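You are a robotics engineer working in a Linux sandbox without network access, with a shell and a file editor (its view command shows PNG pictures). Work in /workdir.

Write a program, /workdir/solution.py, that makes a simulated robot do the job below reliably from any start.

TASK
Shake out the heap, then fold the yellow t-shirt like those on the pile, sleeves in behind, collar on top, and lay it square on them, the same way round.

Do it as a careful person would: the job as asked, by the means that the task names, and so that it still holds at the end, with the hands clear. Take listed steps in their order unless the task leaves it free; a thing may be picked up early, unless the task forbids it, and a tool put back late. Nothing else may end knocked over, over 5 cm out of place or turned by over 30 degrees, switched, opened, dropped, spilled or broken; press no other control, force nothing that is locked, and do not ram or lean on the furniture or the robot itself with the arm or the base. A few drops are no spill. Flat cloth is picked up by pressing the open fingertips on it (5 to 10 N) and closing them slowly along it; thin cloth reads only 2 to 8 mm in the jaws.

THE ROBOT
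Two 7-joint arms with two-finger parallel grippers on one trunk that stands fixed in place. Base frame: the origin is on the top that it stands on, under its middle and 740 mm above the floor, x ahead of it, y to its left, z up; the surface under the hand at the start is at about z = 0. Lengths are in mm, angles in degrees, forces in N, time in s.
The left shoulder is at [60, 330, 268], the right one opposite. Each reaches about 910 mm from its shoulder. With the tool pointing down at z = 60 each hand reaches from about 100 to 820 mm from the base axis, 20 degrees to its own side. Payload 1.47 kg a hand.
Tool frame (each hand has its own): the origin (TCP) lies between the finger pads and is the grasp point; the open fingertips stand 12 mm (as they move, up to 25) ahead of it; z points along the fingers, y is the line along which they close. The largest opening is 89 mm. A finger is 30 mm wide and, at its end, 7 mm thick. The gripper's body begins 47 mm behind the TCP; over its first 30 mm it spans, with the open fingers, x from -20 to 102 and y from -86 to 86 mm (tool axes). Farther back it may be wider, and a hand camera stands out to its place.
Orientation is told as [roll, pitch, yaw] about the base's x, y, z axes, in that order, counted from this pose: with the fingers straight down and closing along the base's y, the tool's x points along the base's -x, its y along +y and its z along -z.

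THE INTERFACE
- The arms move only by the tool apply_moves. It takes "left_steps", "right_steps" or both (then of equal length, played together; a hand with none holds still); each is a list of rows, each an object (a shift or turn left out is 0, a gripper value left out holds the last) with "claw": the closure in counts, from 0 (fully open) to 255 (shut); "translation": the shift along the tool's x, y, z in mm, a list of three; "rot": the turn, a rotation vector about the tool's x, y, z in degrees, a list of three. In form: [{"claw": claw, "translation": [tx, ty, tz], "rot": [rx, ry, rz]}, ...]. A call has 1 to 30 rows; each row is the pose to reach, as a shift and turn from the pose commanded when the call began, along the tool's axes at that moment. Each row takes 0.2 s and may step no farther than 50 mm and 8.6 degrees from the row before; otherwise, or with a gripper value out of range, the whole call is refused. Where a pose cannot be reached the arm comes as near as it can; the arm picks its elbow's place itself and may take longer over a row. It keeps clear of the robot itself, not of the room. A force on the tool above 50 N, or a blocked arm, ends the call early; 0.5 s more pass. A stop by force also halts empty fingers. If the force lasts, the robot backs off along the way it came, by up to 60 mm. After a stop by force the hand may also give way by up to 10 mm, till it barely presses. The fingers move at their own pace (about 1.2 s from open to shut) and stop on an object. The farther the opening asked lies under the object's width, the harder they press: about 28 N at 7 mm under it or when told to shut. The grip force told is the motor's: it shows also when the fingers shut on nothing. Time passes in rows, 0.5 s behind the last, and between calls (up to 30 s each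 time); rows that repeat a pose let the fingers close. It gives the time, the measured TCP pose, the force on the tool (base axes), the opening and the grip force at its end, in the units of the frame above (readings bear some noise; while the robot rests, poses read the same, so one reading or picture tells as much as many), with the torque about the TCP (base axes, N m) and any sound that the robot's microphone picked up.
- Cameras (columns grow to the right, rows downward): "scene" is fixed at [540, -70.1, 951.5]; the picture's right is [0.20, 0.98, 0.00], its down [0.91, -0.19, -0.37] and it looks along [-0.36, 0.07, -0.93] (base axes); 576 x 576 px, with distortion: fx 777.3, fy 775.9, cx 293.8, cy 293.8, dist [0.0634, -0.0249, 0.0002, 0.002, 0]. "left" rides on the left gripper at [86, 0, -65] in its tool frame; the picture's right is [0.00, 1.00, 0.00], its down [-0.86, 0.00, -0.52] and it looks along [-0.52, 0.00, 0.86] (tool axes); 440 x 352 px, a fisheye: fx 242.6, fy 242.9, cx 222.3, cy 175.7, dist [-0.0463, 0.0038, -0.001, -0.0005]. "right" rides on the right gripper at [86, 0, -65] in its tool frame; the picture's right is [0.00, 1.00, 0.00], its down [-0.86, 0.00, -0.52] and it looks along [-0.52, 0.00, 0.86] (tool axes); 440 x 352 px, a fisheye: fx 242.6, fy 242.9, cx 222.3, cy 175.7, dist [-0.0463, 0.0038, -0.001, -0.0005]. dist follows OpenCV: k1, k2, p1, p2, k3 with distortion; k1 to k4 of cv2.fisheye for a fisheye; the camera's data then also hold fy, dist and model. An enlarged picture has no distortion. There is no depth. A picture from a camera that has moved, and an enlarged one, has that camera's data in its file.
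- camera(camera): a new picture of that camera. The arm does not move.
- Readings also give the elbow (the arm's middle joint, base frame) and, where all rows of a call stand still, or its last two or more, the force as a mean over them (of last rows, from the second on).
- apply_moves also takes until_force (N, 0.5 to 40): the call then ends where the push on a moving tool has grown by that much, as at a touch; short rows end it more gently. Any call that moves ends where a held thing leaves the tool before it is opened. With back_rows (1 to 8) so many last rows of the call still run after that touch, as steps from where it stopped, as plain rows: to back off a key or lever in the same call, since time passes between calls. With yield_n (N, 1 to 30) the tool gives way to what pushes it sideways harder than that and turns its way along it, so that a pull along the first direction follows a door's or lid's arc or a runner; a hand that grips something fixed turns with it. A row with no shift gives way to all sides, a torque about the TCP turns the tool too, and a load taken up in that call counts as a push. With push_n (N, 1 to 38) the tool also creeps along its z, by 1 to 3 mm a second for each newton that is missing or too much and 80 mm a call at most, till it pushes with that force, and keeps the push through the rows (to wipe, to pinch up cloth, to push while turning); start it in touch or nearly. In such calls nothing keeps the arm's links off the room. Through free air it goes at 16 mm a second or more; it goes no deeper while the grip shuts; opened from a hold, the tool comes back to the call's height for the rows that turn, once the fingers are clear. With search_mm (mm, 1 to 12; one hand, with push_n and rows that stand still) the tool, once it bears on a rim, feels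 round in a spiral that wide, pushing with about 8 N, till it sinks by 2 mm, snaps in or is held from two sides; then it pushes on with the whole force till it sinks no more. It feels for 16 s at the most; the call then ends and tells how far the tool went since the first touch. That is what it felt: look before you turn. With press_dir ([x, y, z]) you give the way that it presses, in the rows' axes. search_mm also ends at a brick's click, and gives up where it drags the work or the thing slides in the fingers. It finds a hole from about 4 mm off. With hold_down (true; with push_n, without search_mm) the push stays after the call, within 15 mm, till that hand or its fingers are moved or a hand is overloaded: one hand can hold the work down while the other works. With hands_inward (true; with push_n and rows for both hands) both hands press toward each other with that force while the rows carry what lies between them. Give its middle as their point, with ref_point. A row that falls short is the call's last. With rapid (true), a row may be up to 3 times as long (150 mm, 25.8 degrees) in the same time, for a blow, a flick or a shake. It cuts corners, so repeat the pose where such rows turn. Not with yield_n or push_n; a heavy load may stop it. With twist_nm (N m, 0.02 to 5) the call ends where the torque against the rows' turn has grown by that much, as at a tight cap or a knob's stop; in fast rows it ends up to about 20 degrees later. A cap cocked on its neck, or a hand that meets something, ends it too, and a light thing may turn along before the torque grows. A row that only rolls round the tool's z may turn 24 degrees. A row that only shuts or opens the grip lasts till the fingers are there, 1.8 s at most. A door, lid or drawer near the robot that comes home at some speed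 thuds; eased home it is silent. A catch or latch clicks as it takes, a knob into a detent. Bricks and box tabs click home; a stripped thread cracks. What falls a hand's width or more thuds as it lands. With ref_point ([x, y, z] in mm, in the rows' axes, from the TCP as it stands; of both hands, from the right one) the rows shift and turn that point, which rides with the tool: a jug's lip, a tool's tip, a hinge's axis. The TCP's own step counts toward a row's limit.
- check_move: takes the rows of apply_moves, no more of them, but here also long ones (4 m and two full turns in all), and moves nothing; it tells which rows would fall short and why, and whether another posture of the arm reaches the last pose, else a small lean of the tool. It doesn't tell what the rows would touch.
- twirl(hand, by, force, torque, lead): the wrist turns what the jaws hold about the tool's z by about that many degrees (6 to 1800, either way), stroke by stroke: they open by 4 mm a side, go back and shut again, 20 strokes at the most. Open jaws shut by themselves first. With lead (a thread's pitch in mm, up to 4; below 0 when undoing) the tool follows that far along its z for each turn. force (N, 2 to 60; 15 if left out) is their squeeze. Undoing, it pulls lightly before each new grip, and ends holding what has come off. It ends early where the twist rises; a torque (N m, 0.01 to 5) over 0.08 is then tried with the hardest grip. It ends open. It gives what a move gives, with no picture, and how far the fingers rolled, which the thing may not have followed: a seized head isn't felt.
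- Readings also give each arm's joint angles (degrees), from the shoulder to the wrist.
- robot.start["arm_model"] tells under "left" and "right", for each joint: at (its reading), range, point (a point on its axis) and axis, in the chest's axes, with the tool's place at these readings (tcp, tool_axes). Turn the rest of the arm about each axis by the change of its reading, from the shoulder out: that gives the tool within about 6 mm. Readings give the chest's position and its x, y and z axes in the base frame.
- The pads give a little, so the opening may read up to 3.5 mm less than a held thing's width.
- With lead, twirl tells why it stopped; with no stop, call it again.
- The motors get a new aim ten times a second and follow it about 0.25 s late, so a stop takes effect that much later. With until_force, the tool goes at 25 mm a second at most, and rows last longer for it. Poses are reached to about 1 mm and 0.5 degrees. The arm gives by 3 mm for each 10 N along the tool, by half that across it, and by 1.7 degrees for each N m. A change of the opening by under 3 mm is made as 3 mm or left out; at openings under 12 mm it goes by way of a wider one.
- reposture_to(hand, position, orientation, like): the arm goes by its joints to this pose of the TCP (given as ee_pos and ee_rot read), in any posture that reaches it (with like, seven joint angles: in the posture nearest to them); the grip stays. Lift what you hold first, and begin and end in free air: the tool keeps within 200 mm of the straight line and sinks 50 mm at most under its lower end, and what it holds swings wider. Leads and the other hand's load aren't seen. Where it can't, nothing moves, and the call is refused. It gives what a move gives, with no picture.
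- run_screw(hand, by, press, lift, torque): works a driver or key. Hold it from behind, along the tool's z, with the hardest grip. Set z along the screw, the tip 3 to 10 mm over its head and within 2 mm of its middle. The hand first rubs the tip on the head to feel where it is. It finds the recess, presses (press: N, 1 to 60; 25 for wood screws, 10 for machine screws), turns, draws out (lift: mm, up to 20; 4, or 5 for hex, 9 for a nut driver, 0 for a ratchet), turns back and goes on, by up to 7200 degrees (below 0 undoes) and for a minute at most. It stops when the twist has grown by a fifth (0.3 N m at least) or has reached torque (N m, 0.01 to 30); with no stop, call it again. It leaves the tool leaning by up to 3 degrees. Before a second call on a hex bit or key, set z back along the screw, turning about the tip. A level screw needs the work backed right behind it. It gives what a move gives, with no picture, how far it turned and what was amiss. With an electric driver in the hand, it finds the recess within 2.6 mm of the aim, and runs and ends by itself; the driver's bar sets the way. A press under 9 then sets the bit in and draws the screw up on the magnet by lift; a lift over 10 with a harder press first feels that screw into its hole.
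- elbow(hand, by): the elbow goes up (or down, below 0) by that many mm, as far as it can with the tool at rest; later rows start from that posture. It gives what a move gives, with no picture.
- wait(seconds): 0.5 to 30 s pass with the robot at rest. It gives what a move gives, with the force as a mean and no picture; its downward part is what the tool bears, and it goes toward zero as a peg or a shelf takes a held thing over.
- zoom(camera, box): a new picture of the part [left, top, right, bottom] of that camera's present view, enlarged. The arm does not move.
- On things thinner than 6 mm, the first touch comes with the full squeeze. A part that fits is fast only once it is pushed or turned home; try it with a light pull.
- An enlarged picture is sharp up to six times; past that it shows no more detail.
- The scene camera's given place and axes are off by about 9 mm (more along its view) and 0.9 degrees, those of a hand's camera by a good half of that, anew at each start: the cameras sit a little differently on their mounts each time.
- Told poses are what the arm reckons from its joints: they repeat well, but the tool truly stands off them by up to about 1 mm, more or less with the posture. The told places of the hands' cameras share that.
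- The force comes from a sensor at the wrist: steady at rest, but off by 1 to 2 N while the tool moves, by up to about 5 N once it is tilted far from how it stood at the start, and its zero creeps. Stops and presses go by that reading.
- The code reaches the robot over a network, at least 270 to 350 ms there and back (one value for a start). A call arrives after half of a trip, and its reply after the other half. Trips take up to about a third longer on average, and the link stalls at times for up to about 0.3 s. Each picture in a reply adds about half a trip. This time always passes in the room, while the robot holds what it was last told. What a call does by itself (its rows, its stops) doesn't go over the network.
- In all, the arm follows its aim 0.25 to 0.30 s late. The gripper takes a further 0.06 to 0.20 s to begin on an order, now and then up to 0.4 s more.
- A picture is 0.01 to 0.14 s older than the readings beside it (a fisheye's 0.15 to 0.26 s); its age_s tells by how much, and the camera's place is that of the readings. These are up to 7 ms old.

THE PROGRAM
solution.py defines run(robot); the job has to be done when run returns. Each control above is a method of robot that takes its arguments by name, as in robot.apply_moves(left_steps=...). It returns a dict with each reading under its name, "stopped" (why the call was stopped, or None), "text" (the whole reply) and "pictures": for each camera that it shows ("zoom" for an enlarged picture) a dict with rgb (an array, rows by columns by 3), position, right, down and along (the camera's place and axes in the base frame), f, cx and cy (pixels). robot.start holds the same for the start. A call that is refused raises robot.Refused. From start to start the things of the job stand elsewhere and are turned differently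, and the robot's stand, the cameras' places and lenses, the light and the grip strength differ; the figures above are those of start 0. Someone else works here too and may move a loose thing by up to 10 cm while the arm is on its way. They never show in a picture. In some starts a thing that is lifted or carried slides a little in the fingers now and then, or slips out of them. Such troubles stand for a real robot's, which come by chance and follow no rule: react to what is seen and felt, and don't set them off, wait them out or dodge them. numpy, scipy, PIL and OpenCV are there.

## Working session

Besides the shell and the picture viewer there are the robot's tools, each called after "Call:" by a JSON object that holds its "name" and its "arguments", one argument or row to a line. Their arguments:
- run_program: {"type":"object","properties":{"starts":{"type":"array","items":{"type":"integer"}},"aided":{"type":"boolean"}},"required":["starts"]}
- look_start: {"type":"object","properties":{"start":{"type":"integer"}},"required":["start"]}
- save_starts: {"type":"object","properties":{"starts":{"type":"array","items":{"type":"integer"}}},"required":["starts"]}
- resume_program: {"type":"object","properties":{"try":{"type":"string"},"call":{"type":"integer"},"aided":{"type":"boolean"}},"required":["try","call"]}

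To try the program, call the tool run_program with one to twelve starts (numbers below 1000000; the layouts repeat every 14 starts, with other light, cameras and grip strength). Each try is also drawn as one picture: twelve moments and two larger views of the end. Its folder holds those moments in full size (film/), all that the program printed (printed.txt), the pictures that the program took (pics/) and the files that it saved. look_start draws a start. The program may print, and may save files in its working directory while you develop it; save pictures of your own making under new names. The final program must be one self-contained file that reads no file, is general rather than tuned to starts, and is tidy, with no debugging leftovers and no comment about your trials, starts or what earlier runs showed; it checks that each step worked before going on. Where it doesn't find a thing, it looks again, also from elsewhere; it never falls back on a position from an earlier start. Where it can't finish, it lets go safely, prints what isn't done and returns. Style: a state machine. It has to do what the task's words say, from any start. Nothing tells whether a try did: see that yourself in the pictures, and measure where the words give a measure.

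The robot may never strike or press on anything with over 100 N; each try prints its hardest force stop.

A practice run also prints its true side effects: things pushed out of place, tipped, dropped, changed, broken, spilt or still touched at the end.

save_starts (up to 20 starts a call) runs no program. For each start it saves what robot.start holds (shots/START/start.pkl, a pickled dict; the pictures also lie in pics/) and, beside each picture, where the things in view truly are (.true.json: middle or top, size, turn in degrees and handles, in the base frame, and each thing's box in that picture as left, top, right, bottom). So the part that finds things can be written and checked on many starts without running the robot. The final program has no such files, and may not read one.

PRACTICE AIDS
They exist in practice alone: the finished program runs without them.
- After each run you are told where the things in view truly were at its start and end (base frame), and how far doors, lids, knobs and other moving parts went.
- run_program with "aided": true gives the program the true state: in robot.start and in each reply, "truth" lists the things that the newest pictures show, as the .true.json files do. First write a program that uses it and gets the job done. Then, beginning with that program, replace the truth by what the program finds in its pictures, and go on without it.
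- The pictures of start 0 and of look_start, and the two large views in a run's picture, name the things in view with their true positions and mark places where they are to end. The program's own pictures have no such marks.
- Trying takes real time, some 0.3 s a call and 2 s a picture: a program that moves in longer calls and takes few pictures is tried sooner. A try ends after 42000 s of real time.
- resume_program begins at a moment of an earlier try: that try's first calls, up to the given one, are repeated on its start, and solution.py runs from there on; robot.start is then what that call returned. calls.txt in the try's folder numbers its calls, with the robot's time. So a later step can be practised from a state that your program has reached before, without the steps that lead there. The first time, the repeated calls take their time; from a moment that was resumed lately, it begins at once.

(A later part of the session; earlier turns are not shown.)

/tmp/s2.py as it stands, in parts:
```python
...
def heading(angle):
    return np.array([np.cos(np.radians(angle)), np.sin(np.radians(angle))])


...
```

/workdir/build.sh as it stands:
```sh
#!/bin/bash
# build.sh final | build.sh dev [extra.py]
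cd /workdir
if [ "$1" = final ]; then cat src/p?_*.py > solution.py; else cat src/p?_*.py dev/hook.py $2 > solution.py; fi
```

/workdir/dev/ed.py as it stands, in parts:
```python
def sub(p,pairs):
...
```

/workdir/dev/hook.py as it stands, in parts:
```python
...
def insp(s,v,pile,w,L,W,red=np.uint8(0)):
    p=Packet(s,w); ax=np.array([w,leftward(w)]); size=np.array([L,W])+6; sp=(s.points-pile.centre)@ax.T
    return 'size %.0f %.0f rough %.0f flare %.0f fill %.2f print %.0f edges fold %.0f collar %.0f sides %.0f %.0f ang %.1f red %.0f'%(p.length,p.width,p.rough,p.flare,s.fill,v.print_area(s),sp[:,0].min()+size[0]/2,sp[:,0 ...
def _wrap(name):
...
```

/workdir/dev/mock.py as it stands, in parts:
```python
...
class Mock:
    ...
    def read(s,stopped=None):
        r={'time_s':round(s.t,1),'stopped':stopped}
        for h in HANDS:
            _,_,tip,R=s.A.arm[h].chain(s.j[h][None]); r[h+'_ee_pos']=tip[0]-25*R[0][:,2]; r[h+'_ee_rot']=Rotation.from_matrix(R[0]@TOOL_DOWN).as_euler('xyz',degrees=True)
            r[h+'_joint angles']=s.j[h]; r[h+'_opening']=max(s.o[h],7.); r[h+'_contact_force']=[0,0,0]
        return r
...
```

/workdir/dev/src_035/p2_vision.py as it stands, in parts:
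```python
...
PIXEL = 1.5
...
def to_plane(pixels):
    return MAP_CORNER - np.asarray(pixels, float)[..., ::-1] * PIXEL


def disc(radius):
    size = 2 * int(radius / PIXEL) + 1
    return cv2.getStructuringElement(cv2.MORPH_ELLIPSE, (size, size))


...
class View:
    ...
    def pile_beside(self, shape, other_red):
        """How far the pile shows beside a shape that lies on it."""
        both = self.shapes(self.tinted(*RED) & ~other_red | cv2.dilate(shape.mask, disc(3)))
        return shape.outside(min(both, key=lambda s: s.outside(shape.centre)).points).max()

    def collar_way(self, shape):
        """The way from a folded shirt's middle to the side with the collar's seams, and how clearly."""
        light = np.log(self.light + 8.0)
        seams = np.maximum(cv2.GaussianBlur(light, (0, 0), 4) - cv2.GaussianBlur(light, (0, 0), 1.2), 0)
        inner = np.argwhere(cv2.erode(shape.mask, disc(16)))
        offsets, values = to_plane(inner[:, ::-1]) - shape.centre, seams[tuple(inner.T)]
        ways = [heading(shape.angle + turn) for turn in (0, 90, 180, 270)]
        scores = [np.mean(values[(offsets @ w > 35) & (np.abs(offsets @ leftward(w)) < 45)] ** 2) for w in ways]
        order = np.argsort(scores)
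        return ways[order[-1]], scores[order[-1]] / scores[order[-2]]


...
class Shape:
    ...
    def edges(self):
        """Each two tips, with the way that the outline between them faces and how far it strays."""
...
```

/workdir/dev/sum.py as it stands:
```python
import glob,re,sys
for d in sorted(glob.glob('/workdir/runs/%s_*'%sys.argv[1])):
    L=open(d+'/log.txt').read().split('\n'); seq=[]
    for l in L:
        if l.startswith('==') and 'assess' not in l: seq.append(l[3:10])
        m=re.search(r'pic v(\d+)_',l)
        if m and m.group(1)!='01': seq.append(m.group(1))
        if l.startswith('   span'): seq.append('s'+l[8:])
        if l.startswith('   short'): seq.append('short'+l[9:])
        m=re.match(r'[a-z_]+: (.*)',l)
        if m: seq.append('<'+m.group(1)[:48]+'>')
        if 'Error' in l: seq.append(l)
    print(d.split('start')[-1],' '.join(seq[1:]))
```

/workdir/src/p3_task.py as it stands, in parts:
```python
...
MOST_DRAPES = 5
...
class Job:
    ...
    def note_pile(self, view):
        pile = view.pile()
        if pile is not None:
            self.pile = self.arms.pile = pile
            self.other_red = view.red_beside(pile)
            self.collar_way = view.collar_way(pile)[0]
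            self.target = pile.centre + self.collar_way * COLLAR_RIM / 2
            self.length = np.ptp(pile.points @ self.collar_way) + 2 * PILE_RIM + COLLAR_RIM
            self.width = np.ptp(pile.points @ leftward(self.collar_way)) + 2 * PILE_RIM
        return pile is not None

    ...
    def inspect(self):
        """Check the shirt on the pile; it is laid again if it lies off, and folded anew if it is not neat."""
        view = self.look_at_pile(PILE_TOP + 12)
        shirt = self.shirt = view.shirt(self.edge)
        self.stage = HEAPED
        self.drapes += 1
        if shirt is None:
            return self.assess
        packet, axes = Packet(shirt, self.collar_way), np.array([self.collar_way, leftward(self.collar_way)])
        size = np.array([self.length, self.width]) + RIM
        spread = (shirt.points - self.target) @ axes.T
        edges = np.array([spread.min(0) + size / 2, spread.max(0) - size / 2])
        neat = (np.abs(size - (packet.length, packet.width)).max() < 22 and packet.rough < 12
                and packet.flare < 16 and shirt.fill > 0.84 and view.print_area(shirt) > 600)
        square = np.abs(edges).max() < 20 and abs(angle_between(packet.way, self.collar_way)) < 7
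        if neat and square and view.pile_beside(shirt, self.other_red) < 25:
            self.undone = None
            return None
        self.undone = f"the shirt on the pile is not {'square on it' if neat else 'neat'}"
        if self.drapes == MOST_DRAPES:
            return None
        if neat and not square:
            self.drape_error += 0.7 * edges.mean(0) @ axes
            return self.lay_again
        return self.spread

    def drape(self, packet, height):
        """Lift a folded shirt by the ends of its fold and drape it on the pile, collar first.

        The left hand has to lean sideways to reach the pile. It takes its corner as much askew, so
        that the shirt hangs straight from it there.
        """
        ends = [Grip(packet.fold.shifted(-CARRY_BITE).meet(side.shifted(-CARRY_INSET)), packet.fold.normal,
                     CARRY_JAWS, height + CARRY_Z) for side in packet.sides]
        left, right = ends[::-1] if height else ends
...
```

```bash
cd /workdir && cat > /tmp/e3.py <<'EOF'
exec(open('/workdir/dev/ed.py').read())
sub('p2_vision.py',[
(("    def collar_way(self, shape):","        ways = [heading(shape.angle"),'''    def dark_lines(self, shape, fine, coarse):
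        """The points well within a shape, from its middle, and how much darker each is than its surroundings."""
        light = np.log(self.light + 8.0)
        lines = np.maximum(cv2.GaussianBlur(light, (0, 0), coarse) - cv2.GaussianBlur(light, (0, 0), fine), 0)
        inner = np.argwhere(cv2.erode(shape.mask, disc(16)))
        return to_plane(inner[:, ::-1]) - shape.centre, lines[tuple(inner.T)]

    def crease_area(self, shape, collar_way):
        """How much of a folded shirt, away from its collar, is a crease or the edge of a shifted layer."""
        offsets, values = self.dark_lines(shape, 0.8, 2.2)
        off_collar = np.linalg.norm(offsets - collar_way * shape.size.max() / 2, axis=1) > 88
        return float((values[off_collar] > 0.05).sum()) * PIXEL ** 2

    def collar_way(self, shape):
        """The way from a folded shirt's middle to the side with the collar's seams."""
        offsets, values = self.dark_lines(shape, 1.2, 4)
'''),
("""        order = np.argsort(scores)
        return ways[order[-1]], scores[order[-1]] / scores[order[-2]]
""","""        return ways[np.argmax(scores)]
"""),
])
sub('p3_task.py',[
("view.collar_way(pile)[0]","view.collar_way(pile)"),
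('''it is laid again if it lies off, and folded anew if it is not neat."""''','''it is laid again if it is off or creased, and else folded anew."""'''),
(("        if neat and square and view.pile_beside","    def drape"),'''        smooth = view.crease_area(shirt, self.collar_way) < 60 * self.drapes
        if neat and square and smooth and view.pile_beside(shirt, self.other_red) < 25:
            self.undone = None
            return None
        self.undone = f"the shirt on the pile is not {'square on it' if neat and smooth else 'neat'}"
        if self.drapes == MOST_DRAPES:
            return None
        if neat and not (square and smooth) and self.drapes % 3:
            self.drape_error += 0.7 * edges.mean(0) @ axes
            return self.lay_again
        return self.spread

'''),
('''Check the shirt on the pile; it is laid again if it is off or creased, and else folded anew.''','''Check the shirt on the pile: one that is only off or creased is laid again, a worse one folded anew.'''),
])
EOF
python3 /tmp/e3.py; sed -i "s/ang %.1f red %.0f'%(p.length/ang %.1f red %.0f crease %.0f'%(p.length/; s/v.pile_beside(s,red))/v.pile_beside(s,red),v.crease_area(s,w))/" dev/hook.py; ./build.sh dev; DX=-15 H=4 N=22 dev/m2.sh 0,7 4,8f
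```

```text
0 cpu 63 sim 293 survey spread shake_out take_edge shake_out take_slee lay_and_f turn_over lay_and_f fold_far_ fold_in_h carry short 40  pat inspect spread let_go | Not done: the shirt is not folded and laid on the pile.
     {survey: [99, 41, 11, 16, 14], assess: [16, 4, 19, 55, 21], spread: [85, 17, 21, 29, 15], shake_ou: [99, 28, 18, 23, 23], take_edg: [99, 18, 32, 19, 11], take_sle: [12, 46, 20, 25, 25], lay_and_: [99, 16, 20, 33, 29], turn_ove: [99, 17, 45, 32, 7], fold_far: [99, 16, 23, 33, 22], fold_in_: [11, 16, -7, 45, 32], carry: [14, 21, 10, 44, 24], pat: [43, 67, 18, 25, 11], inspect: [99, 84, 17, 3, 11], let_go: [93, 70,
7 cpu 42 sim 300 survey spread shake_out take_edge shake_out take_slee lay_and_f turn_over lay_and_f fold_far_ fold_in_h carry short 50  pat inspect spread let_go | Not done: the shirt is not folded and laid on the pile.
     {survey: [99, 99, 26, 14, 14], assess: [6, 27, 18, 18, 32], spread: [9, 31, 22, 31, 14], shake_ou: [99, 39, 13, 22, 41], take_edg: [99, 45, 45, 13, 0], take_sle: [16, 40, 68, 35, 5], lay_and_: [95, 37, 19, 30, 43], turn_ove: [99, 45, 45, 12, 0], fold_far: [90, 45, 23, 22, 22], fold_in_: [15, 18, 33, 19, 28], carry: [10, 14, 11, 61, 24], pat: [45, 62, 11, 38, 7], inspect: [99, 99, 34, 0, 7], let_go: [56, 85, 52, 
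4 cpu 46 sim 274 survey spread shake_out take_edge shake_out take_slee lay_and_f turn_over lay_and_f fold_far_ fold_in_h carry short 40  pat inspect spread let_go | Not done: the shirt is not folded and laid on the pile.
     {survey: [99, 99, 28, 14, 14], assess: [14, 22, 22, 34, 16], spread: [99, 44, 30, 14, 6], shake_ou: [99, 19, 15, 40, 15], take_edg: [99, 45, 45, 13, 0], take_sle: [13, 38, 19, 14, 0], lay_and_: [99, 17, 39, 35, 29], turn_ove: [99, 45, 45, 12, 0], fold_far: [96, 32, 42, 22, 24], fold_in_: [12, 30, 24, 38, 19], carry: [14, 17, 11, 42, 40], pat: [40, 99, 24, 18, 15], inspect: [99, 99, 21, 0, 10], let_go: [93, 61, 4
8f cpu 52 sim 301 survey spread shake_out take_edge shake_out take_slee lay_and_f turn_over lay_and_f fold_far_ fold_in_h carry short 40  pat inspect spread let_go | Not done: the shirt is not folded and laid on the pile.
     {survey: [99, 99, 23, 14, 14], assess: [6, 16, 26, 24, 29], spread: [51, 44, 20, 22, 14], shake_ou: [99, 26, 17, 20, 40], take_edg: [99, 45, 45, 13, 0], take_sle: [14, 40, 40, 35, 5], lay_and_: [96, 37, 19, 30, 43], turn_ove: [99, 45, 45, 12, 0], fold_far: [90, 45, 26, 22, 22], fold_in_: [17, 17, 33, 19, 27], carry: [14, 15, 17, 60, 24], pat: [37, 21, 24, 52, 7], inspect: [99, 99, 50, 0, 7], let_go: [86, 89, 56,
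L0
   ?? best between -8 (22,17) leg 0 L[276, -255, 193, -8, -32, 247] R[190, -282, 140, -16, 0, 180]
   ?? best between -14 (21,17) leg 0 L[276, -255, 193, -24, -24, 112] R[190, -282, 140, -16, 0, 180]
   ?? best between 3 (22,22) leg 0 L[297, -305, 110, 0, -28, 269] R[145, -282, 118, -16, 16, 105]
   ?? best between 3 (21,22) leg 0 L[297, -305, 110, 0, -24, 89] R[145, -282, 118, -16, 16, 105]
L7
   ?? best between 6 (12,2) leg 20 L[114, -501, 172, -41, -46, 98] R[134, -646, 172, -22, 11, 98]
   ?? best between -2 (20,3) leg 17 L[69, -508, 282, -43, -47, 98] R[89, -652, 282, -14, 3, 278]
L4
L8f
   ?? best between -7 (21,1) leg 0 L[164, -309, 110, -9, -39, 77] R[423, -637, 330, 0, 0, 180]
   ?? best between -7 (22,1) leg 0 L[164, -309, 110, -9, -39, 257] R[423, -637, 330, 0, 0, 180]
   ?? best right own -11 (22,1) leg 0 L[423, 345, 330, 0, 0, 180] R[164, -309, 110, -12, -55, 257]
   ?? best right own -11 (21,1) leg 0 L[423, 345, 330, 0, 0, 180] R[164, -309, 110, -12, -55, 77]
```

```bash
cd /workdir && cat > dev/x36.py <<'EOF'
TIME_LIMIT=900; SNAP=('lay_again',); REDO=True
EOF
./build.sh dev dev/x36.py && python3 -c "exec(open('solution.py').read())" && rm -rf dev/src_036 && cp -r src dev/src_036
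```

```text
(no output)
```

Call:
{"name": "run_program", "arguments": {
  "starts": [238,252,266,280,225,226,228,230,231,233,235,236],
  "aided": true
}}

```text
start 238: the program ran to its end; ended at 937 s after 266 calls; force stops 0; side effects: pressed on wallx- with the arm or base; picture: runs/036_start238/film.png
truly, at the start (base frame, mm): yellow t-shirt middle [383.0, -9.0, 30.0], its own corners (two of the hem, then the upper outer ends) [[449.0, 38.0, 2.0], [369.0, 18.0, 4.0], [325.0, 55.0, 1.0], [487.0, -23.0, 1.0]], the middle of its top edge [301.0, -69.0, 9.0], 18% lying open; folded red t-shirt middle [475.0, -272.0, 31.0], turned 140.0 degrees; folded grey t-shirt middle [479.0, -277.0, 10.0], turned 137.0 degrees; black thumb nut middle [671.0, -287.0, 7.0], turned 45.0 degrees
truly, at the end (base frame, mm): yellow t-shirt middle [250.0, 39.0, 7.0], its own corners (two of the hem, then the upper outer ends) [[342.0, -160.0, 16.0], [468.0, -108.0, 2.0], [382.0, 213.0, -60.0], [101.0, 102.0, 20.0]], the middle of its top edge [133.0, 206.0, 2.0], 69% lying open; black thumb nut middle [713.0, -245.0, 7.0], turned 45.0 degrees; black thumb nut middle [671.0, -287.0, 7.0], turned 45.0 degrees; folded red t-shirt middle [475.0, -272.0, 31.0], turned 140.0 degrees; folded grey t-shirt middle [479.0, -277.0, 10.0], turned 137.0 degrees; new element middle [831.0, -343.0, 19.0], turned 135.0 degrees
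truly, parts that move: spare sealer arm turns from 0 (shut) to 115 (open) degrees: 115 at the start, 115 to 115 on the way, 115 at the end

start 252: the program ran to its end; ended at 901 s after 262 calls; force stops 0; side effects: none; picture: runs/036_start252/film.png
truly, at the start (base frame, mm): yellow t-shirt middle [383.0, -8.0, 30.0], its own corners (two of the hem, then the upper outer ends) [[449.0, 39.0, 2.0], [368.0, 19.0, 4.0], [325.0, 56.0, 1.0], [487.0, -22.0, 1.0]], the middle of its top edge [301.0, -69.0, 9.0], 18% lying open; folded red t-shirt middle [475.0, -272.0, 31.0], turned 140.0 degrees; black thumb nut middle [671.0, -287.0, 7.0], turned 45.0 degrees; folded grey t-shirt middle [479.0, -277.0, 10.0], turned 138.0 degrees; black thumb nut middle [713.0, -244.0, 7.0], turned 45.0 degrees; spare sealer middle [705.0, -469.0, 56.0], turned 135.0 degrees; jaw cover middle [769.0, -405.0, 21.0], turned 135.0 degrees; burnt element middle [800.0, -374.0, 19.0], turned 135.0 degrees; new element middle [831.0, -343.0, 19.0], turned 135.0 degrees; strip rest middle [800.0, -374.0, 8.0], turned 135.0 degrees; scrap tray middle [613.0, -533.0, 13.0], turned 135.0 degrees; spare sealer arm middle [847.0, -611.0, 245.0], turned to 115.0 degrees (shut 0.0, open 115.0)
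truly, at the end (base frame, mm): yellow t-shirt middle [255.0, 62.0, 4.0], its own corners (two of the hem, then the upper outer ends) [[374.0, -166.0, 10.0], [531.0, -29.0, 2.0], [324.0, 276.0, -69.0], [107.0, 106.0, 5.0]], the middle of its top edge [95.0, 209.0, 3.0], 77% lying open; black thumb nut middle [713.0, -244.0, 7.0], turned 45.0 degrees; black thumb nut middle [671.0, -287.0, 7.0], turned 45.0 degrees; folded red t-shirt middle [475.0, -272.0, 31.0], turned 140.0 degrees; folded grey t-shirt middle [479.0, -277.0, 10.0], turned 138.0 degrees; new element middle [831.0, -343.0, 19.0], turned 135.0 degrees
truly, parts that move: spare sealer arm turns from 0 (shut) to 115 (open) degrees: 115 at the start, 115 to 115 on the way, 115 at the end

start 266: the program ran to its end; ended at 943 s after 271 calls; force stops 0; side effects: none; picture: runs/036_start266/film.png
truly, at the start (base frame, mm): yellow t-shirt middle [383.0, -8.0, 30.0], its own corners (two of the hem, then the upper outer ends) [[449.0, 39.0, 2.0], [368.0, 19.0, 4.0], [325.0, 56.0, 1.0], [487.0, -22.0, 1.0]], the middle of its top edge [301.0, -69.0, 9.0], 18% lying open; folded red t-shirt middle [475.0, -272.0, 31.0], turned 140.0 degrees; folded grey t-shirt middle [479.0, -277.0, 10.0], turned 138.0 degrees; black thumb nut middle [671.0, -287.0, 7.0], turned 45.0 degrees; black thumb nut middle [713.0, -244.0, 7.0], turned 45.0 degrees; spare sealer middle [705.0, -469.0, 56.0], turned 135.0 degrees; scrap tray middle [613.0, -533.0, 13.0], turned 135.0 degrees; jaw cover middle [769.0, -405.0, 21.0], turned 135.0 degrees; burnt element middle [800.0, -374.0, 19.0], turned 135.0 degrees; strip rest middle [800.0, -374.0, 8.0], turned 135.0 degrees; new element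 middle [831.0, -343.0, 19.0], turned 135.0 degrees
truly, at the end (base frame, mm): yellow t-shirt middle [482.0, -267.0, 53.0], its own corners (two of the hem, then the upper outer ends) [[472.0, -400.0, 49.0], [371.0, -311.0, 57.0], [414.0, -260.0, 72.0], [540.0, -363.0, 48.0]], the middle of its top edge [387.0, -355.0, 42.0], 30% lying open; folded red t-shirt middle [475.0, -272.0, 31.0], turned 140.0 degrees; folded grey t-shirt middle [479.0, -277.0, 10.0], turned 138.0 degrees; black thumb nut middle [671.0, -287.0, 7.0], turned 45.0 degrees; black thumb nut middle [713.0, -244.0, 7.0], turned 45.0 degrees
truly, parts that move: spare sealer arm turns from 0 (shut) to 115 (open) degrees: 115 at the start, 115 to 115 on the way, 115 at the end

start 280: the program ran to its end; ended at 578 s after 169 calls; force stops 0; side effects: none; picture: runs/036_start280/film.png
truly, at the start (base frame, mm): yellow t-shirt middle [383.0, -8.0, 30.0], its own corners (two of the hem, then the upper outer ends) [[449.0, 39.0, 2.0], [368.0, 19.0, 4.0], [325.0, 56.0, 1.0], [487.0, -22.0, 1.0]], the middle of its top edge [301.0, -69.0, 9.0], 18% lying open; folded red t-shirt middle [475.0, -272.0, 31.0], turned 140.0 degrees; folded grey t-shirt middle [479.0, -277.0, 10.0], turned 138.0 degrees; black thumb nut middle [671.0, -287.0, 7.0], turned 45.0 degrees; black thumb nut middle [713.0, -244.0, 7.0], turned 45.0 degrees; spare sealer middle [705.0, -469.0, 56.0], turned 135.0 degrees; jaw cover middle [769.0, -405.0, 21.0], turned 135.0 degrees; burnt element middle [800.0, -374.0, 19.0], turned 135.0 degrees
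truly, at the end (base frame, mm): yellow t-shirt middle [487.0, -273.0, 54.0], its own corners (two of the hem, then the upper outer ends) [[507.0, -410.0, 47.0], [392.0, -314.0, 48.0], [422.0, -288.0, 65.0], [558.0, -339.0, 51.0]], the middle of its top edge [408.0, -375.0, 39.0], 30% lying open; folded red t-shirt middle [475.0, -272.0, 31.0], turned 140.0 degrees; folded grey t-shirt middle [479.0, -277.0, 10.0], turned 138.0 degrees; black thumb nut middle [671.0, -287.0, 7.0], turned 45.0 degrees; black thumb nut middle [713.0, -244.0, 7.0], turned 45.0 degrees
truly, parts that move: spare sealer arm turns from 0 (shut) to 115 (open) degrees: 115 at the start, 115 to 115 on the way, 115 at the end

start 225: the program ran to its end; ended at 386 s after 113 calls; force stops 0; side effects: none; picture: runs/036_start225/film.png
truly, at the start (base frame, mm): yellow t-shirt middle [369.0, -226.0, 30.0], its own corners (two of the hem, then the upper outer ends) [[445.0, -251.0, 2.0], [382.0, -198.0, 4.0], [386.0, -141.0, 1.0], [418.0, -319.0, 1.0]], the middle of its top edge [271.0, -195.0, 9.0], 18% lying open; folded red t-shirt middle [256.0, -484.0, 31.0], turned 87.0 degrees; folded grey t-shirt middle [259.0, -485.0, 10.0], turned 84.0 degrees; black thumb nut middle [372.0, -627.0, 7.0], turned 0.0 degrees; black thumb nut middle [432.0, -627.0, 7.0], turned 0.0 degrees
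truly, at the end (base frame, mm): yellow t-shirt middle [276.0, -483.0, 54.0], its own corners (two of the hem, then the upper outer ends) [[163.0, -532.0, 54.0], [170.0, -419.0, 49.0], [240.0, -444.0, 66.0], [273.0, -543.0, 50.0]], the middle of its top edge [148.0, -483.0, 43.0], 28% lying open; folded red t-shirt middle [256.0, -484.0, 31.0], turned 87.0 degrees; folded grey t-shirt middle [259.0, -485.0, 10.0], turned 84.0 degrees; white sample pot middle [437.0, 545.0, 20.0], turned 90.0 degrees; black thumb nut middle [372.0, -627.0, 7.0], turned 0.0 degrees; red sample pot middle [352.0, 545.0, 20.0], turned 90.0 degrees; black thumb nut middle [432.0, -627.0, 7.0], turned 0.0 degrees
truly, parts that move: spare sealer arm turns from 0 (shut) to 115 (open) degrees: 115 at the start, 115 to 115 on the way, 115 at the end

start 226: the program ran to its end; ended at 381 s after 109 calls; force stops 0; side effects: none; picture: runs/036_start226/film.png
truly, at the start (base frame, mm): yellow t-shirt middle [387.0, -166.0, 30.0], its own corners (two of the hem, then the upper outer ends) [[466.0, -177.0, 2.0], [395.0, -136.0, 4.0], [389.0, -79.0, 1.0], [452.0, -248.0, 1.0]], the middle of its top edge [285.0, -152.0, 9.0], 18% lying open; black thumb nut middle [372.0, -577.0, 7.0], turned 0.0 degrees; black thumb nut middle [432.0, -577.0, 7.0], turned 0.0 degrees; folded red t-shirt middle [281.0, -434.0, 31.0], turned 89.0 degrees; folded grey t-shirt middle [284.0, -436.0, 10.0], turned 86.0 degrees; jaw cover middle [358.0, -730.0, 21.0], turned 90.0 degrees; burnt element middle [402.0, -730.0, 19.0], turned 90.0 degrees; new element middle [446.0, -730.0, 19.0], turned 90.0 degrees; strip rest middle [402.0, -730.0, 8.0], turned 90.0 degrees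; spare sealer middle [267.0, -730.0, 56.0], turned 90.0 degrees; scrap tray middle [157.0, -710.0, 13.0], turned 90.0 degrees; spare sealer arm middle [267.0, -931.0, 245.0], turned to 115.0 degrees (shut 0.0, open 115.0)
truly, at the end (base frame, mm): yellow t-shirt middle [287.0, -437.0, 53.0], its own corners (two of the hem, then the upper outer ends) [[175.0, -518.0, 46.0], [182.0, -392.0, 50.0], [244.0, -385.0, 68.0], [285.0, -496.0, 50.0]], the middle of its top edge [159.0, -448.0, 41.0], 30% lying open; folded red t-shirt middle [281.0, -434.0, 31.0], turned 89.0 degrees; folded grey t-shirt middle [284.0, -436.0, 10.0], turned 86.0 degrees; black thumb nut middle [372.0, -577.0, 7.0], turned 0.0 degrees; black thumb nut middle [432.0, -577.0, 7.0], turned 0.0 degrees; white sample pot middle [437.0, 595.0, 20.0], turned 90.0 degrees; red sample pot middle [352.0, 595.0, 20.0], turned 90.0 degrees
truly, parts that move: spare sealer arm turns from 0 (shut) to 115 (open) degrees: 115 at the start, 115 to 115 on the way, 115 at the end

start 228: the program ran to its end; ended at 351 s after 108 calls; force stops 0; side effects: none; picture: runs/036_start228/film.png
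truly, at the start (base frame, mm): yellow t-shirt middle [360.0, -55.0, 30.0], its own corners (two of the hem, then the upper outer ends) [[441.0, -52.0, 2.0], [363.0, -24.0, 4.0], [348.0, 31.0, 1.0], [439.0, -125.0, 1.0]], the middle of its top edge [258.0, -59.0, 9.0], 18% lying open; black thumb nut middle [432.0, -477.0, 7.0], turned 0.0 degrees; black thumb nut middle [372.0, -477.0, 7.0], turned 0.0 degrees; folded red t-shirt middle [285.0, -330.0, 31.0], turned 96.0 degrees; folded grey t-shirt middle [284.0, -338.0, 10.0], turned 94.0 degrees; new element middle [446.0, -630.0, 19.0], turned 90.0 degrees; burnt element middle [402.0, -630.0, 19.0], turned 90.0 degrees; jaw cover middle [358.0, -630.0, 21.0], turned 90.0 degrees; strip rest middle [402.0, -630.0, 8.0], turned 90.0 degrees; spare sealer middle [267.0, -630.0, 56.0], turned 90.0 degrees
truly, at the end (base frame, mm): yellow t-shirt middle [289.0, -329.0, 53.0], its own corners (two of the hem, then the upper outer ends) [[182.0, -407.0, 48.0], [160.0, -287.0, 41.0], [226.0, -275.0, 68.0], [316.0, -388.0, 50.0]], the middle of its top edge [169.0, -358.0, 44.0], 28% lying open; folded red t-shirt middle [283.0, -330.0, 31.0], turned 96.0 degrees; folded grey t-shirt middle [283.0, -338.0, 10.0], turned 94.0 degrees; black thumb nut middle [372.0, -477.0, 7.0], turned 0.0 degrees; black thumb nut middle [432.0, -477.0, 7.0], turned 0.0 degrees
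truly, parts that move: spare sealer arm turns from 0 (shut) to 115 (open) degrees: 115 at the start, 115 to 115 on the way, 115 at the end

start 230: the program ran to its end; ended at 334 s after 102 calls; force stops 0; side effects: yellow tee is still touched; picture: runs/036_start230/film.png
truly, at the start (base frame, mm): yellow t-shirt middle [313.0, -166.0, 30.0], its own corners (two of the hem, then the upper outer ends) [[394.0, -167.0, 2.0], [317.0, -135.0, 4.0], [304.0, -80.0, 1.0], [389.0, -239.0, 1.0]], the middle of its top edge [211.0, -166.0, 9.0], 18% lying open; black thumb nut middle [372.0, -577.0, 7.0], turned 0.0 degrees; black thumb nut middle [432.0, -577.0, 7.0], turned 0.0 degrees; folded red t-shirt middle [264.0, -434.0, 31.0], turned 86.0 degrees; folded grey t-shirt middle [266.0, -433.0, 10.0], turned 83.0 degrees; jaw cover middle [358.0, -730.0, 21.0], turned 90.0 degrees; burnt element middle [402.0, -730.0, 19.0], turned 90.0 degrees; new element middle [446.0, -730.0, 19.0], turned 90.0 degrees; strip rest middle [402.0, -730.0, 8.0], turned 90.0 degrees; spare sealer middle [267.0, -730.0, 56.0], turned 90.0 degrees; scrap tray middle [157.0, -710.0, 13.0], turned 90.0 degrees; spare sealer arm middle [267.0, -931.0, 245.0], turned to 115.0 degrees (shut 0.0, open 115.0)
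truly, at the end (base frame, mm): yellow t-shirt middle [268.0, -437.0, 54.0], its own corners (two of the hem, then the upper outer ends) [[161.0, -513.0, 50.0], [183.0, -345.0, 46.0], [233.0, -405.0, 64.0], [261.0, -480.0, 49.0]], the middle of its top edge [139.0, -416.0, 35.0], 29% lying open; folded red t-shirt middle [264.0, -434.0, 31.0], turned 86.0 degrees; folded grey t-shirt middle [266.0, -433.0, 10.0], turned 83.0 degrees; black thumb nut middle [372.0, -577.0, 7.0], turned 0.0 degrees; black thumb nut middle [432.0, -577.0, 7.0], turned 0.0 degrees; white sample pot middle [437.0, 595.0, 20.0], turned 90.0 degrees; red sample pot middle [352.0, 595.0, 20.0], turned 90.0 degrees
truly, parts that move: spare sealer arm turns from 0 (shut) to 115 (open) degrees: 115 at the start, 115 to 115 on the way, 115 at the end

start 231: the program ran to its end; ended at 751 s after 205 calls; force stops 0; side effects: none; picture: runs/036_start231/film.png
truly, at the start (base frame, mm): yellow t-shirt middle [311.0, -318.0, 30.0], its own corners (two of the hem, then the upper outer ends) [[392.0, -326.0, 2.0], [318.0, -288.0, 4.0], [309.0, -232.0, 1.0], [381.0, -397.0, 1.0]], the middle of its top edge [210.0, -311.0, 9.0], 18% lying open; folded red t-shirt middle [172.0, -569.0, 31.0], turned 98.0 degrees; folded grey t-shirt middle [172.0, -578.0, 10.0], turned 95.0 degrees; black thumb nut middle [322.0, -727.0, 7.0], turned 0.0 degrees; black thumb nut middle [382.0, -727.0, 7.0], turned 0.0 degrees
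truly, at the end (base frame, mm): yellow t-shirt middle [176.0, -571.0, 54.0], its own corners (two of the hem, then the upper outer ends) [[79.0, -640.0, 49.0], [62.0, -529.0, 53.0], [129.0, -543.0, 68.0], [143.0, -657.0, 51.0]], the middle of its top edge [52.0, -589.0, 37.0], 28% lying open; folded red t-shirt middle [172.0, -569.0, 31.0], turned 98.0 degrees; white sample pot middle [387.0, 445.0, 20.0], turned 90.0 degrees; folded grey t-shirt middle [172.0, -578.0, 10.0], turned 95.0 degrees; red sample pot middle [302.0, 445.0, 20.0], turned 90.0 degrees; green sample pot middle [302.0, 535.0, 20.0], turned 90.0 degrees; black thumb nut middle [322.0, -727.0, 7.0], turned 0.0 degrees; black thumb nut middle [382.0, -727.0, 7.0], turned 0.0 degrees; orange sample pot middle [382.0, 625.0, 20.0], turned 90.0 degrees

start 233: the program ran to its end; ended at 282 s after 84 calls; force stops 0; side effects: none; picture: runs/036_start233/film.png
truly, at the start (base frame, mm): yellow t-shirt middle [305.0, -163.0, 30.0], its own corners (two of the hem, then the upper outer ends) [[384.0, -176.0, 2.0], [313.0, -133.0, 4.0], [308.0, -76.0, 1.0], [369.0, -246.0, 1.0]], the middle of its top edge [204.0, -148.0, 9.0], 18% lying open; folded red t-shirt middle [279.0, -434.0, 31.0], turned 91.0 degrees; folded grey t-shirt middle [282.0, -438.0, 10.0], turned 89.0 degrees; black thumb nut middle [372.0, -577.0, 7.0], turned 0.0 degrees; black thumb nut middle [432.0, -577.0, 7.0], turned 0.0 degrees; jaw cover middle [358.0, -730.0, 21.0], turned 90.0 degrees; burnt element middle [402.0, -730.0, 19.0], turned 90.0 degrees; new element middle [446.0, -730.0, 19.0], turned 90.0 degrees
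truly, at the end (base frame, mm): yellow t-shirt middle [281.0, -448.0, 53.0], its own corners (two of the hem, then the upper outer ends) [[179.0, -545.0, 42.0], [182.0, -401.0, 52.0], [230.0, -405.0, 71.0], [272.0, -518.0, 51.0]], the middle of its top edge [153.0, -459.0, 32.0], 29% lying open; folded red t-shirt middle [279.0, -434.0, 31.0], turned 91.0 degrees; folded grey t-shirt middle [282.0, -438.0, 10.0], turned 89.0 degrees; black thumb nut middle [372.0, -577.0, 7.0], turned 0.0 degrees; black thumb nut middle [432.0, -577.0, 7.0], turned 0.0 degrees; white sample pot middle [437.0, 595.0, 20.0], turned 90.0 degrees; red sample pot middle [352.0, 595.0, 20.0], turned 90.0 degrees
truly, parts that move: spare sealer arm turns from 0 (shut) to 115 (open) degrees: 115 at the start, 115 to 115 on the way, 115 at the end

start 235: the program ran to its end; ended at 935 s after 264 calls; force stops 0; side effects: none; picture: runs/036_start235/film.png
truly, at the start (base frame, mm): yellow t-shirt middle [303.0, -295.0, 30.0], its own corners (two of the hem, then the upper outer ends) [[384.0, -302.0, 2.0], [310.0, -265.0, 4.0], [300.0, -209.0, 1.0], [374.0, -373.0, 1.0]], the middle of its top edge [202.0, -289.0, 9.0], 18% lying open; folded red t-shirt middle [216.0, -575.0, 31.0], turned 94.0 degrees; folded grey t-shirt middle [216.0, -581.0, 10.0], turned 92.0 degrees; black thumb nut middle [382.0, -727.0, 7.0], turned 0.0 degrees; black thumb nut middle [322.0, -727.0, 7.0], turned 0.0 degrees; jaw cover middle [308.0, -880.0, 21.0], turned 90.0 degrees; burnt element middle [352.0, -880.0, 19.0], turned 90.0 degrees; new element middle [396.0, -880.0, 19.0], turned 90.0 degrees
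truly, at the end (base frame, mm): yellow t-shirt middle [180.0, -35.0, 10.0], its own corners (two of the hem, then the upper outer ends) [[360.0, 83.0, 2.0], [135.0, 213.0, 2.0], [304.0, 45.0, 1.0], [193.0, -286.0, 5.0]], the middle of its top edge [150.0, -174.0, 1.0], 46% lying open; folded red t-shirt middle [216.0, -575.0, 31.0], turned 94.0 degrees; folded grey t-shirt middle [216.0, -581.0, 10.0], turned 92.0 degrees
truly, parts that move: spare sealer arm turns from 0 (shut) to 115 (open) degrees: 115 at the start, 115 to 115 on the way, 115 at the end

start 236: the program ran to its end; ended at 900 s after 256 calls; force stops 0; side effects: none; picture: runs/036_start236/film.png
truly, at the start (base frame, mm): yellow t-shirt middle [386.0, -54.0, 30.0], its own corners (two of the hem, then the upper outer ends) [[464.0, -74.0, 2.0], [397.0, -25.0, 4.0], [397.0, 32.0, 1.0], [441.0, -142.0, 1.0]], the middle of its top edge [286.0, -29.0, 9.0], 18% lying open; folded red t-shirt middle [320.0, -339.0, 31.0], turned 82.0 degrees; folded grey t-shirt middle [323.0, -335.0, 10.0], turned 80.0 degrees; black thumb nut middle [372.0, -477.0, 7.0], turned 0.0 degrees; black thumb nut middle [432.0, -477.0, 7.0], turned 0.0 degrees
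truly, at the end (base frame, mm): yellow t-shirt middle [321.0, -340.0, 54.0], its own corners (two of the hem, then the upper outer ends) [[213.0, -415.0, 48.0], [228.0, -266.0, 50.0], [290.0, -285.0, 70.0], [301.0, -409.0, 50.0]], the middle of its top edge [194.0, -324.0, 34.0], 30% lying open; folded red t-shirt middle [320.0, -338.0, 31.0], turned 82.0 degrees; folded grey t-shirt middle [323.0, -335.0, 10.0], turned 80.0 degrees; black thumb nut middle [372.0, -477.0, 7.0], turned 0.0 degrees; black thumb nut middle [432.0, -477.0, 7.0], turned 0.0 degrees
truly, parts that move: spare sealer arm turns from 0 (shut) to 115 (open) degrees: 115 at the start, 115 to 115 on the way, 115 at the end
```

```bash
cd /workdir; python3 dev/sum.py 036 2>&1 | sed -E 's/\[\[[-0-9, ]*\](, \[[-0-9, ]*\])*\]//g' | cut -c1-1200; grep -H insp runs/036_*/log.txt | grep size | cut -c10-200
```

```text
225 02 spread 03 shake_o s432 04 take_ed shake_o s364 05 take_ed shake_o s314 take_sl 06 07 lay_and s397 08 turn_ov lay_and s396 09 turn_ov lay_and s403 10 turn_ov lay_and s400 11 fold_fa 12 fold_in 13 carry 14 15 short40  pat inspect 16
226 02 spread 03 shake_o s355 04 take_ed shake_o s323 05 take_ed shake_o s367 06 take_ed shake_o s327 take_sl 07 lay_and s405 08 turn_ov lay_and s394 09 turn_ov lay_and s409 10 fold_fa 11 fold_in 12 carry 13 14 short40  pat inspect 15
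228 02 spread 03 shake_o s352 04 take_ed shake_o s322 take_sl 05 lay_and s401 06 turn_ov lay_and s342 07 turn_ov lay_and s401 08 fold_fa 09 fold_in 10 carry 11 12 short40  pat inspect 13 lay_aga short40  pat inspect 14
230 02 spread 03 shake_o s349 04 take_ed shake_o s312 take_sl 05 lay_and s402 06 turn_ov lay_and s404 07 turn_ov lay_and s400 08 fold_fa 09 fold_in 10 carry 11 12 <a hand has not caught all layers of the folded s> let_go 13 carry 14 15 short40  pat inspect 16
231 02 spread 03 shake_o s437 04 take_ed shake_o s378 05 take_ed shake_o s313 take_sl 06 lay_and s381 07 turn_ov lay_and s391 08 fold_fa 09 fold_in 10 carry 11 12 short50  pat inspect 13 spread 14 shake_o s417 15 take_ed shake_o s310 16 take_ed shake_o s315 17 take_ed shake_o s415 18 take_ed shake_o s315 take_sl 19 lay_and s390 20 turn_ov lay_and s380 21 turn_ov lay_and s387 22 turn_ov lay_and s402 23 fold_fa 24 fold_in 25 carry 26 27 short60  pat inspect 28
233 02 spread 03 shake_o s352 04 take_ed shake_o s335 take_sl 05 <the collar is not seen> let_go 06 turn_ov lay_and s390 07 turn_ov lay_and s405 08 fold_fa 09 fold_in 10 carry 11 12 short40  pat inspect 13
235 02 spread 03 shake_o s323 04 take_ed shake_o s511 05 take_ed shake_o s224 06 take_ed shake_o s304 07 take_ed shake_o s360 08 take_ed shake_o s310 take_sl 09 lay_and s397 10 turn_ov lay_and s349 11 turn_ov lay_and s385 12 fold_fa 13 fold_in 14 carry 15 16 short40  pat inspect 17 spread 18 shake_o s296 19 take_ed shake_o s230 20 take_ed shake_o s348 21 take_ed shake_o s415 22 take_ed shake_o s487 23 take_ed shake_o s324 take_sl 24 25 lay_and s393 26 turn_ov lay_and s393 27 turn_ov lay_and s392 28 fold_fa 29 fold_in 30 carry 31 32 short40  pat inspect 33 spread 34 shake_o s432 35
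236 02 spread 03 shake_o s319 04 take_ed shake_o s305 take_sl 05 lay_and s398 06 turn_ov lay_and s365 07 turn_ov lay_and s379 08 fold_fa 09 fold_in <the cloth is out of reach> let_go 10 fold_in <the cloth is out of reach> let_go 11 fold_in <the cloth is out of reach> let_go 12 spread 13 shake_o s476 14 take_ed shake_o s338 15 take_ed shake_o s315 take_sl 16 17 lay_and s391 18 turn_ov lay_and s404 19 turn_ov lay_and s400 20 fold_fa 21 fold_in 22 carry 23 24 short40  pat inspect 25 spread 26 shake_o s358 27 take_ed shake_o s250 28 take_ed shake_o s368 29 take_ed shake_o s322 take_sl 30 31 lay_and s398 32 turn_ov lay_and s411 33 fold_fa 34 fold_in 35 carry 36 37 short40  pat inspect 38
238 02 spread 03 <the right hand holds no cloth> let_go 04 spread 05 shake_o s461 06 take_ed shake_o s210 07 take_ed shake_o s318 take_sl 08 09 lay_and s410 10 turn_ov lay_and s335 11 turn_ov lay_and s390 12 turn_ov lay_and s400 13 turn_ov lay_and s417 14 turn_ov lay_and s417 15 turn_ov lay_and s413 16 take_ed shake_o s406 17 take_ed spread 18 shake_o s484 19 take_ed shake_o s412 20 take_ed shake_o s354 21 take_ed shake_o s336 take_sl 22 23 24 25 lay_and s389 26 turn_ov lay_and s422 27 turn_ov lay_and s407 28 turn_ov lay_and s412 29 turn_ov lay_and s413 30 turn_ov lay_and s409 31 fold_fa 32 turn_ov lay_and s362 33
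252 02 spread 03 shake_o s359 04 take_ed shake_o s313 05 take_ed shake_o s255 06 take_ed shake_o s381 07 take_ed <stopped in row 4 (right hand): the held thing le> let_go 08 take_ed shake_o s554 09 take_ed shake_o s449 10 take_ed shake_o s321 take_sl 11 12 lay_and s391 13 turn_ov lay_and s404 14 turn_ov lay_and s408 15 fold_fa 16 turn_ov lay_and s422 17 turn_ov lay_and s388 18 turn_ov lay_and s412 19 turn_ov lay_and s406 20 take_ed shake_o s377 21 take_ed shake_o <the cloth did not come taut> let_go 22 spread 23 shake_o s439 24 take_ed <the left hand holds no cloth> let_go 25 take_ed shake_o s323 26 take_ed shake_o s370 27 take_ed shake_o s310 take_sl 28 29 30 31 lay_and s380 32 turn_ov lay_and s403 33
266 02 spread 03 shake_o s362 04 take_ed shake_o s313 take_sl 05 06 07 08 lay_and s390 09 turn_ov lay_and s413 10 turn_ov lay_and s417 11 fold_fa 12 turn_ov lay_and <stopped in row 11 (left hand): the held thing le> let_go 13 spread 14 shake_o s431 15 take_ed shake_o s430 16 take_ed shake_o s331 take_sl 17 18 19 20 lay_and s386 21 turn_ov lay_and s412 22 fold_fa 23 turn_ov lay_and s439 24 turn_ov lay_and s407 25 take_ed shake_o s247 26 take_ed shake_o s515 27 take_ed shake_o s330 take_sl 28 29 lay_and s392 30 turn_ov lay_and s405 31 turn_ov lay_and s397 32 fold_fa 33 fold_in 34 carry 35 36 short40  pat inspect 37
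280 02 spread 03 shake_o s347 04 take_ed shake_o s312 05 take_ed shake_o s364 06 take_ed shake_o s318 take_sl 07 08 <the collar is not seen> let_go 09 take_ed shake_o s365 10 take_ed shake_o s312 take_sl 11 12 13 14 lay_and s389 15 turn_ov lay_and s404 16 turn_ov lay_and s406 17 turn_ov lay_and s408 18 turn_ov lay_and s414 19 fold_fa 20 fold_in 21 carry 22 23 short40  pat inspect 24
start225/log.txt:   insp size 247 213 rough 3 flare 0 fill 0.93 print 1879 edges fold -3 collar -9 sides 2 -4 ang 1.0 red 3 crease 0 None
start226/log.txt:   insp size 247 220 rough 3 flare 11 fill 0.91 print 1940 edges fold 6 collar 4 sides 6 7 ang -0.9 red 3 crease 4 None
start228/log.txt:   insp size 257 215 rough 11 flare 3 fill 0.86 print 1768 edges fold -2 collar 1 sides -4 -6 ang 3.0 red 3 crease 112 lay_again
start228/log.txt:   insp size 247 214 rough 4 flare 0 fill 0.93 print 1771 edges fold 8 collar 3 sides 1 -3 ang -2.0 red 3 crease 0 None
start230/log.txt:   insp size 243 217 rough 4 flare 10 fill 0.91 print 1818 edges fold 7 collar 2 sides 2 -0 ang 0.8 red 3 crease 0 None
start231/log.txt:   insp size 249 231 rough 6 flare 24 fill 0.87 print 1886 edges fold 7 collar 5 sides -6 7 ang 6.7 red 3 crease 0 spread
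start231/log.txt:   insp size 250 211 rough 4 flare 10 fill 0.89 print 1850 edges fold 5 collar 1 sides 2 -6 ang 2.5 red 3 crease 0 None
start233/log.txt:   insp size 242 221 rough 3 flare 8 fill 0.92 print 1703 edges fold 10 collar -0 sides 10 16 ang -2.4 red 3 crease 0 None
start235/log.txt:   insp size 249 224 rough 5 flare 24 fill 0.88 print 1658 edges fold 1 collar 3 sides 2 6 ang -0.7 red 3 crease 7 spread
start235/log.txt:   insp size 245 228 rough 3 flare 21 fill 0.89 print 1663 edges fold -0 collar 4 sides -4 4 ang 3.7 red 3 crease 2 spread
start236/log.txt:   insp size 248 234 rough 6 flare 17 fill 0.87 print 1719 edges fold -2 collar -3 sides -7 7 ang -1.8 red 3 crease 151 spread
start236/log.txt:   insp size 248 231 rough 11 flare 3 fill 0.88 print 1726 edges fold 10 collar 9 sides 0 11 ang -0.8 red 3 crease 0 None
start266/log.txt:   insp size 247 235 rough 7 flare 15 fill 0.88 print 1690 edges fold 6 collar 3 sides -1 14 ang 0.1 red 3 crease 0 None
start280/log.txt:   insp size 252 222 rough 3 flare 1 fill 0.91 print 1850 edges fold 4 collar 2 sides 3 9 ang -4.1 red 3 crease 20 None
```

```bash
cd /workdir && python3 dev/res.py runs/036_start{225,226,228,230,231,233,235,236,266,280,238,252} | sed 's/.*true box/ /'
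```

```text
  [10. -5.] [  0. -24.] top 73 hemsep 113 neck [ -5. 108.]
  [0. 3.] [-4. -5.] top 74 hemsep 126 neck [-16. 122.]
  [6. 4.] [-2. -3.] top 78 hemsep 149 neck [ -9. 113.]
  [-2.  3.] [  4. -17.] top 78 hemsep 122 neck [-16. 116.]
  [10.  3.] [-4.  5.] top 74 hemsep 169 neck [  9. 126.]
  [-6.  8.] [ 4. 12.] top 76 hemsep 126 neck [ -0. 128.]
  [ 3. 10.] [-3. -3.] top 77 hemsep 112 neck [ -3. 122.]
  [-16.  11.] [-15.   1.] top 77 hemsep 144 neck [-23. 126.]
  [8. 1.] [-1. -3.] top 77 hemsep 174 neck [  3. 124.]
  [ 1. -1.] [7. 2.] top 75 hemsep 146 neck [  5. 125.]
  [-11.  -2.] [  2. -20.] top 76 hemsep 179 neck [  4. 113.]
  [ 5. 15.] [3. 1.] top 77 hemsep 150 neck [ -4. 127.]
  [-2.  9.] [  3. -25.] top 77 hemsep 135 neck [ 14. 120.]
  [-1.  4.] [ -3. -11.] top 77 hemsep 150 neck [-15. 122.]
```

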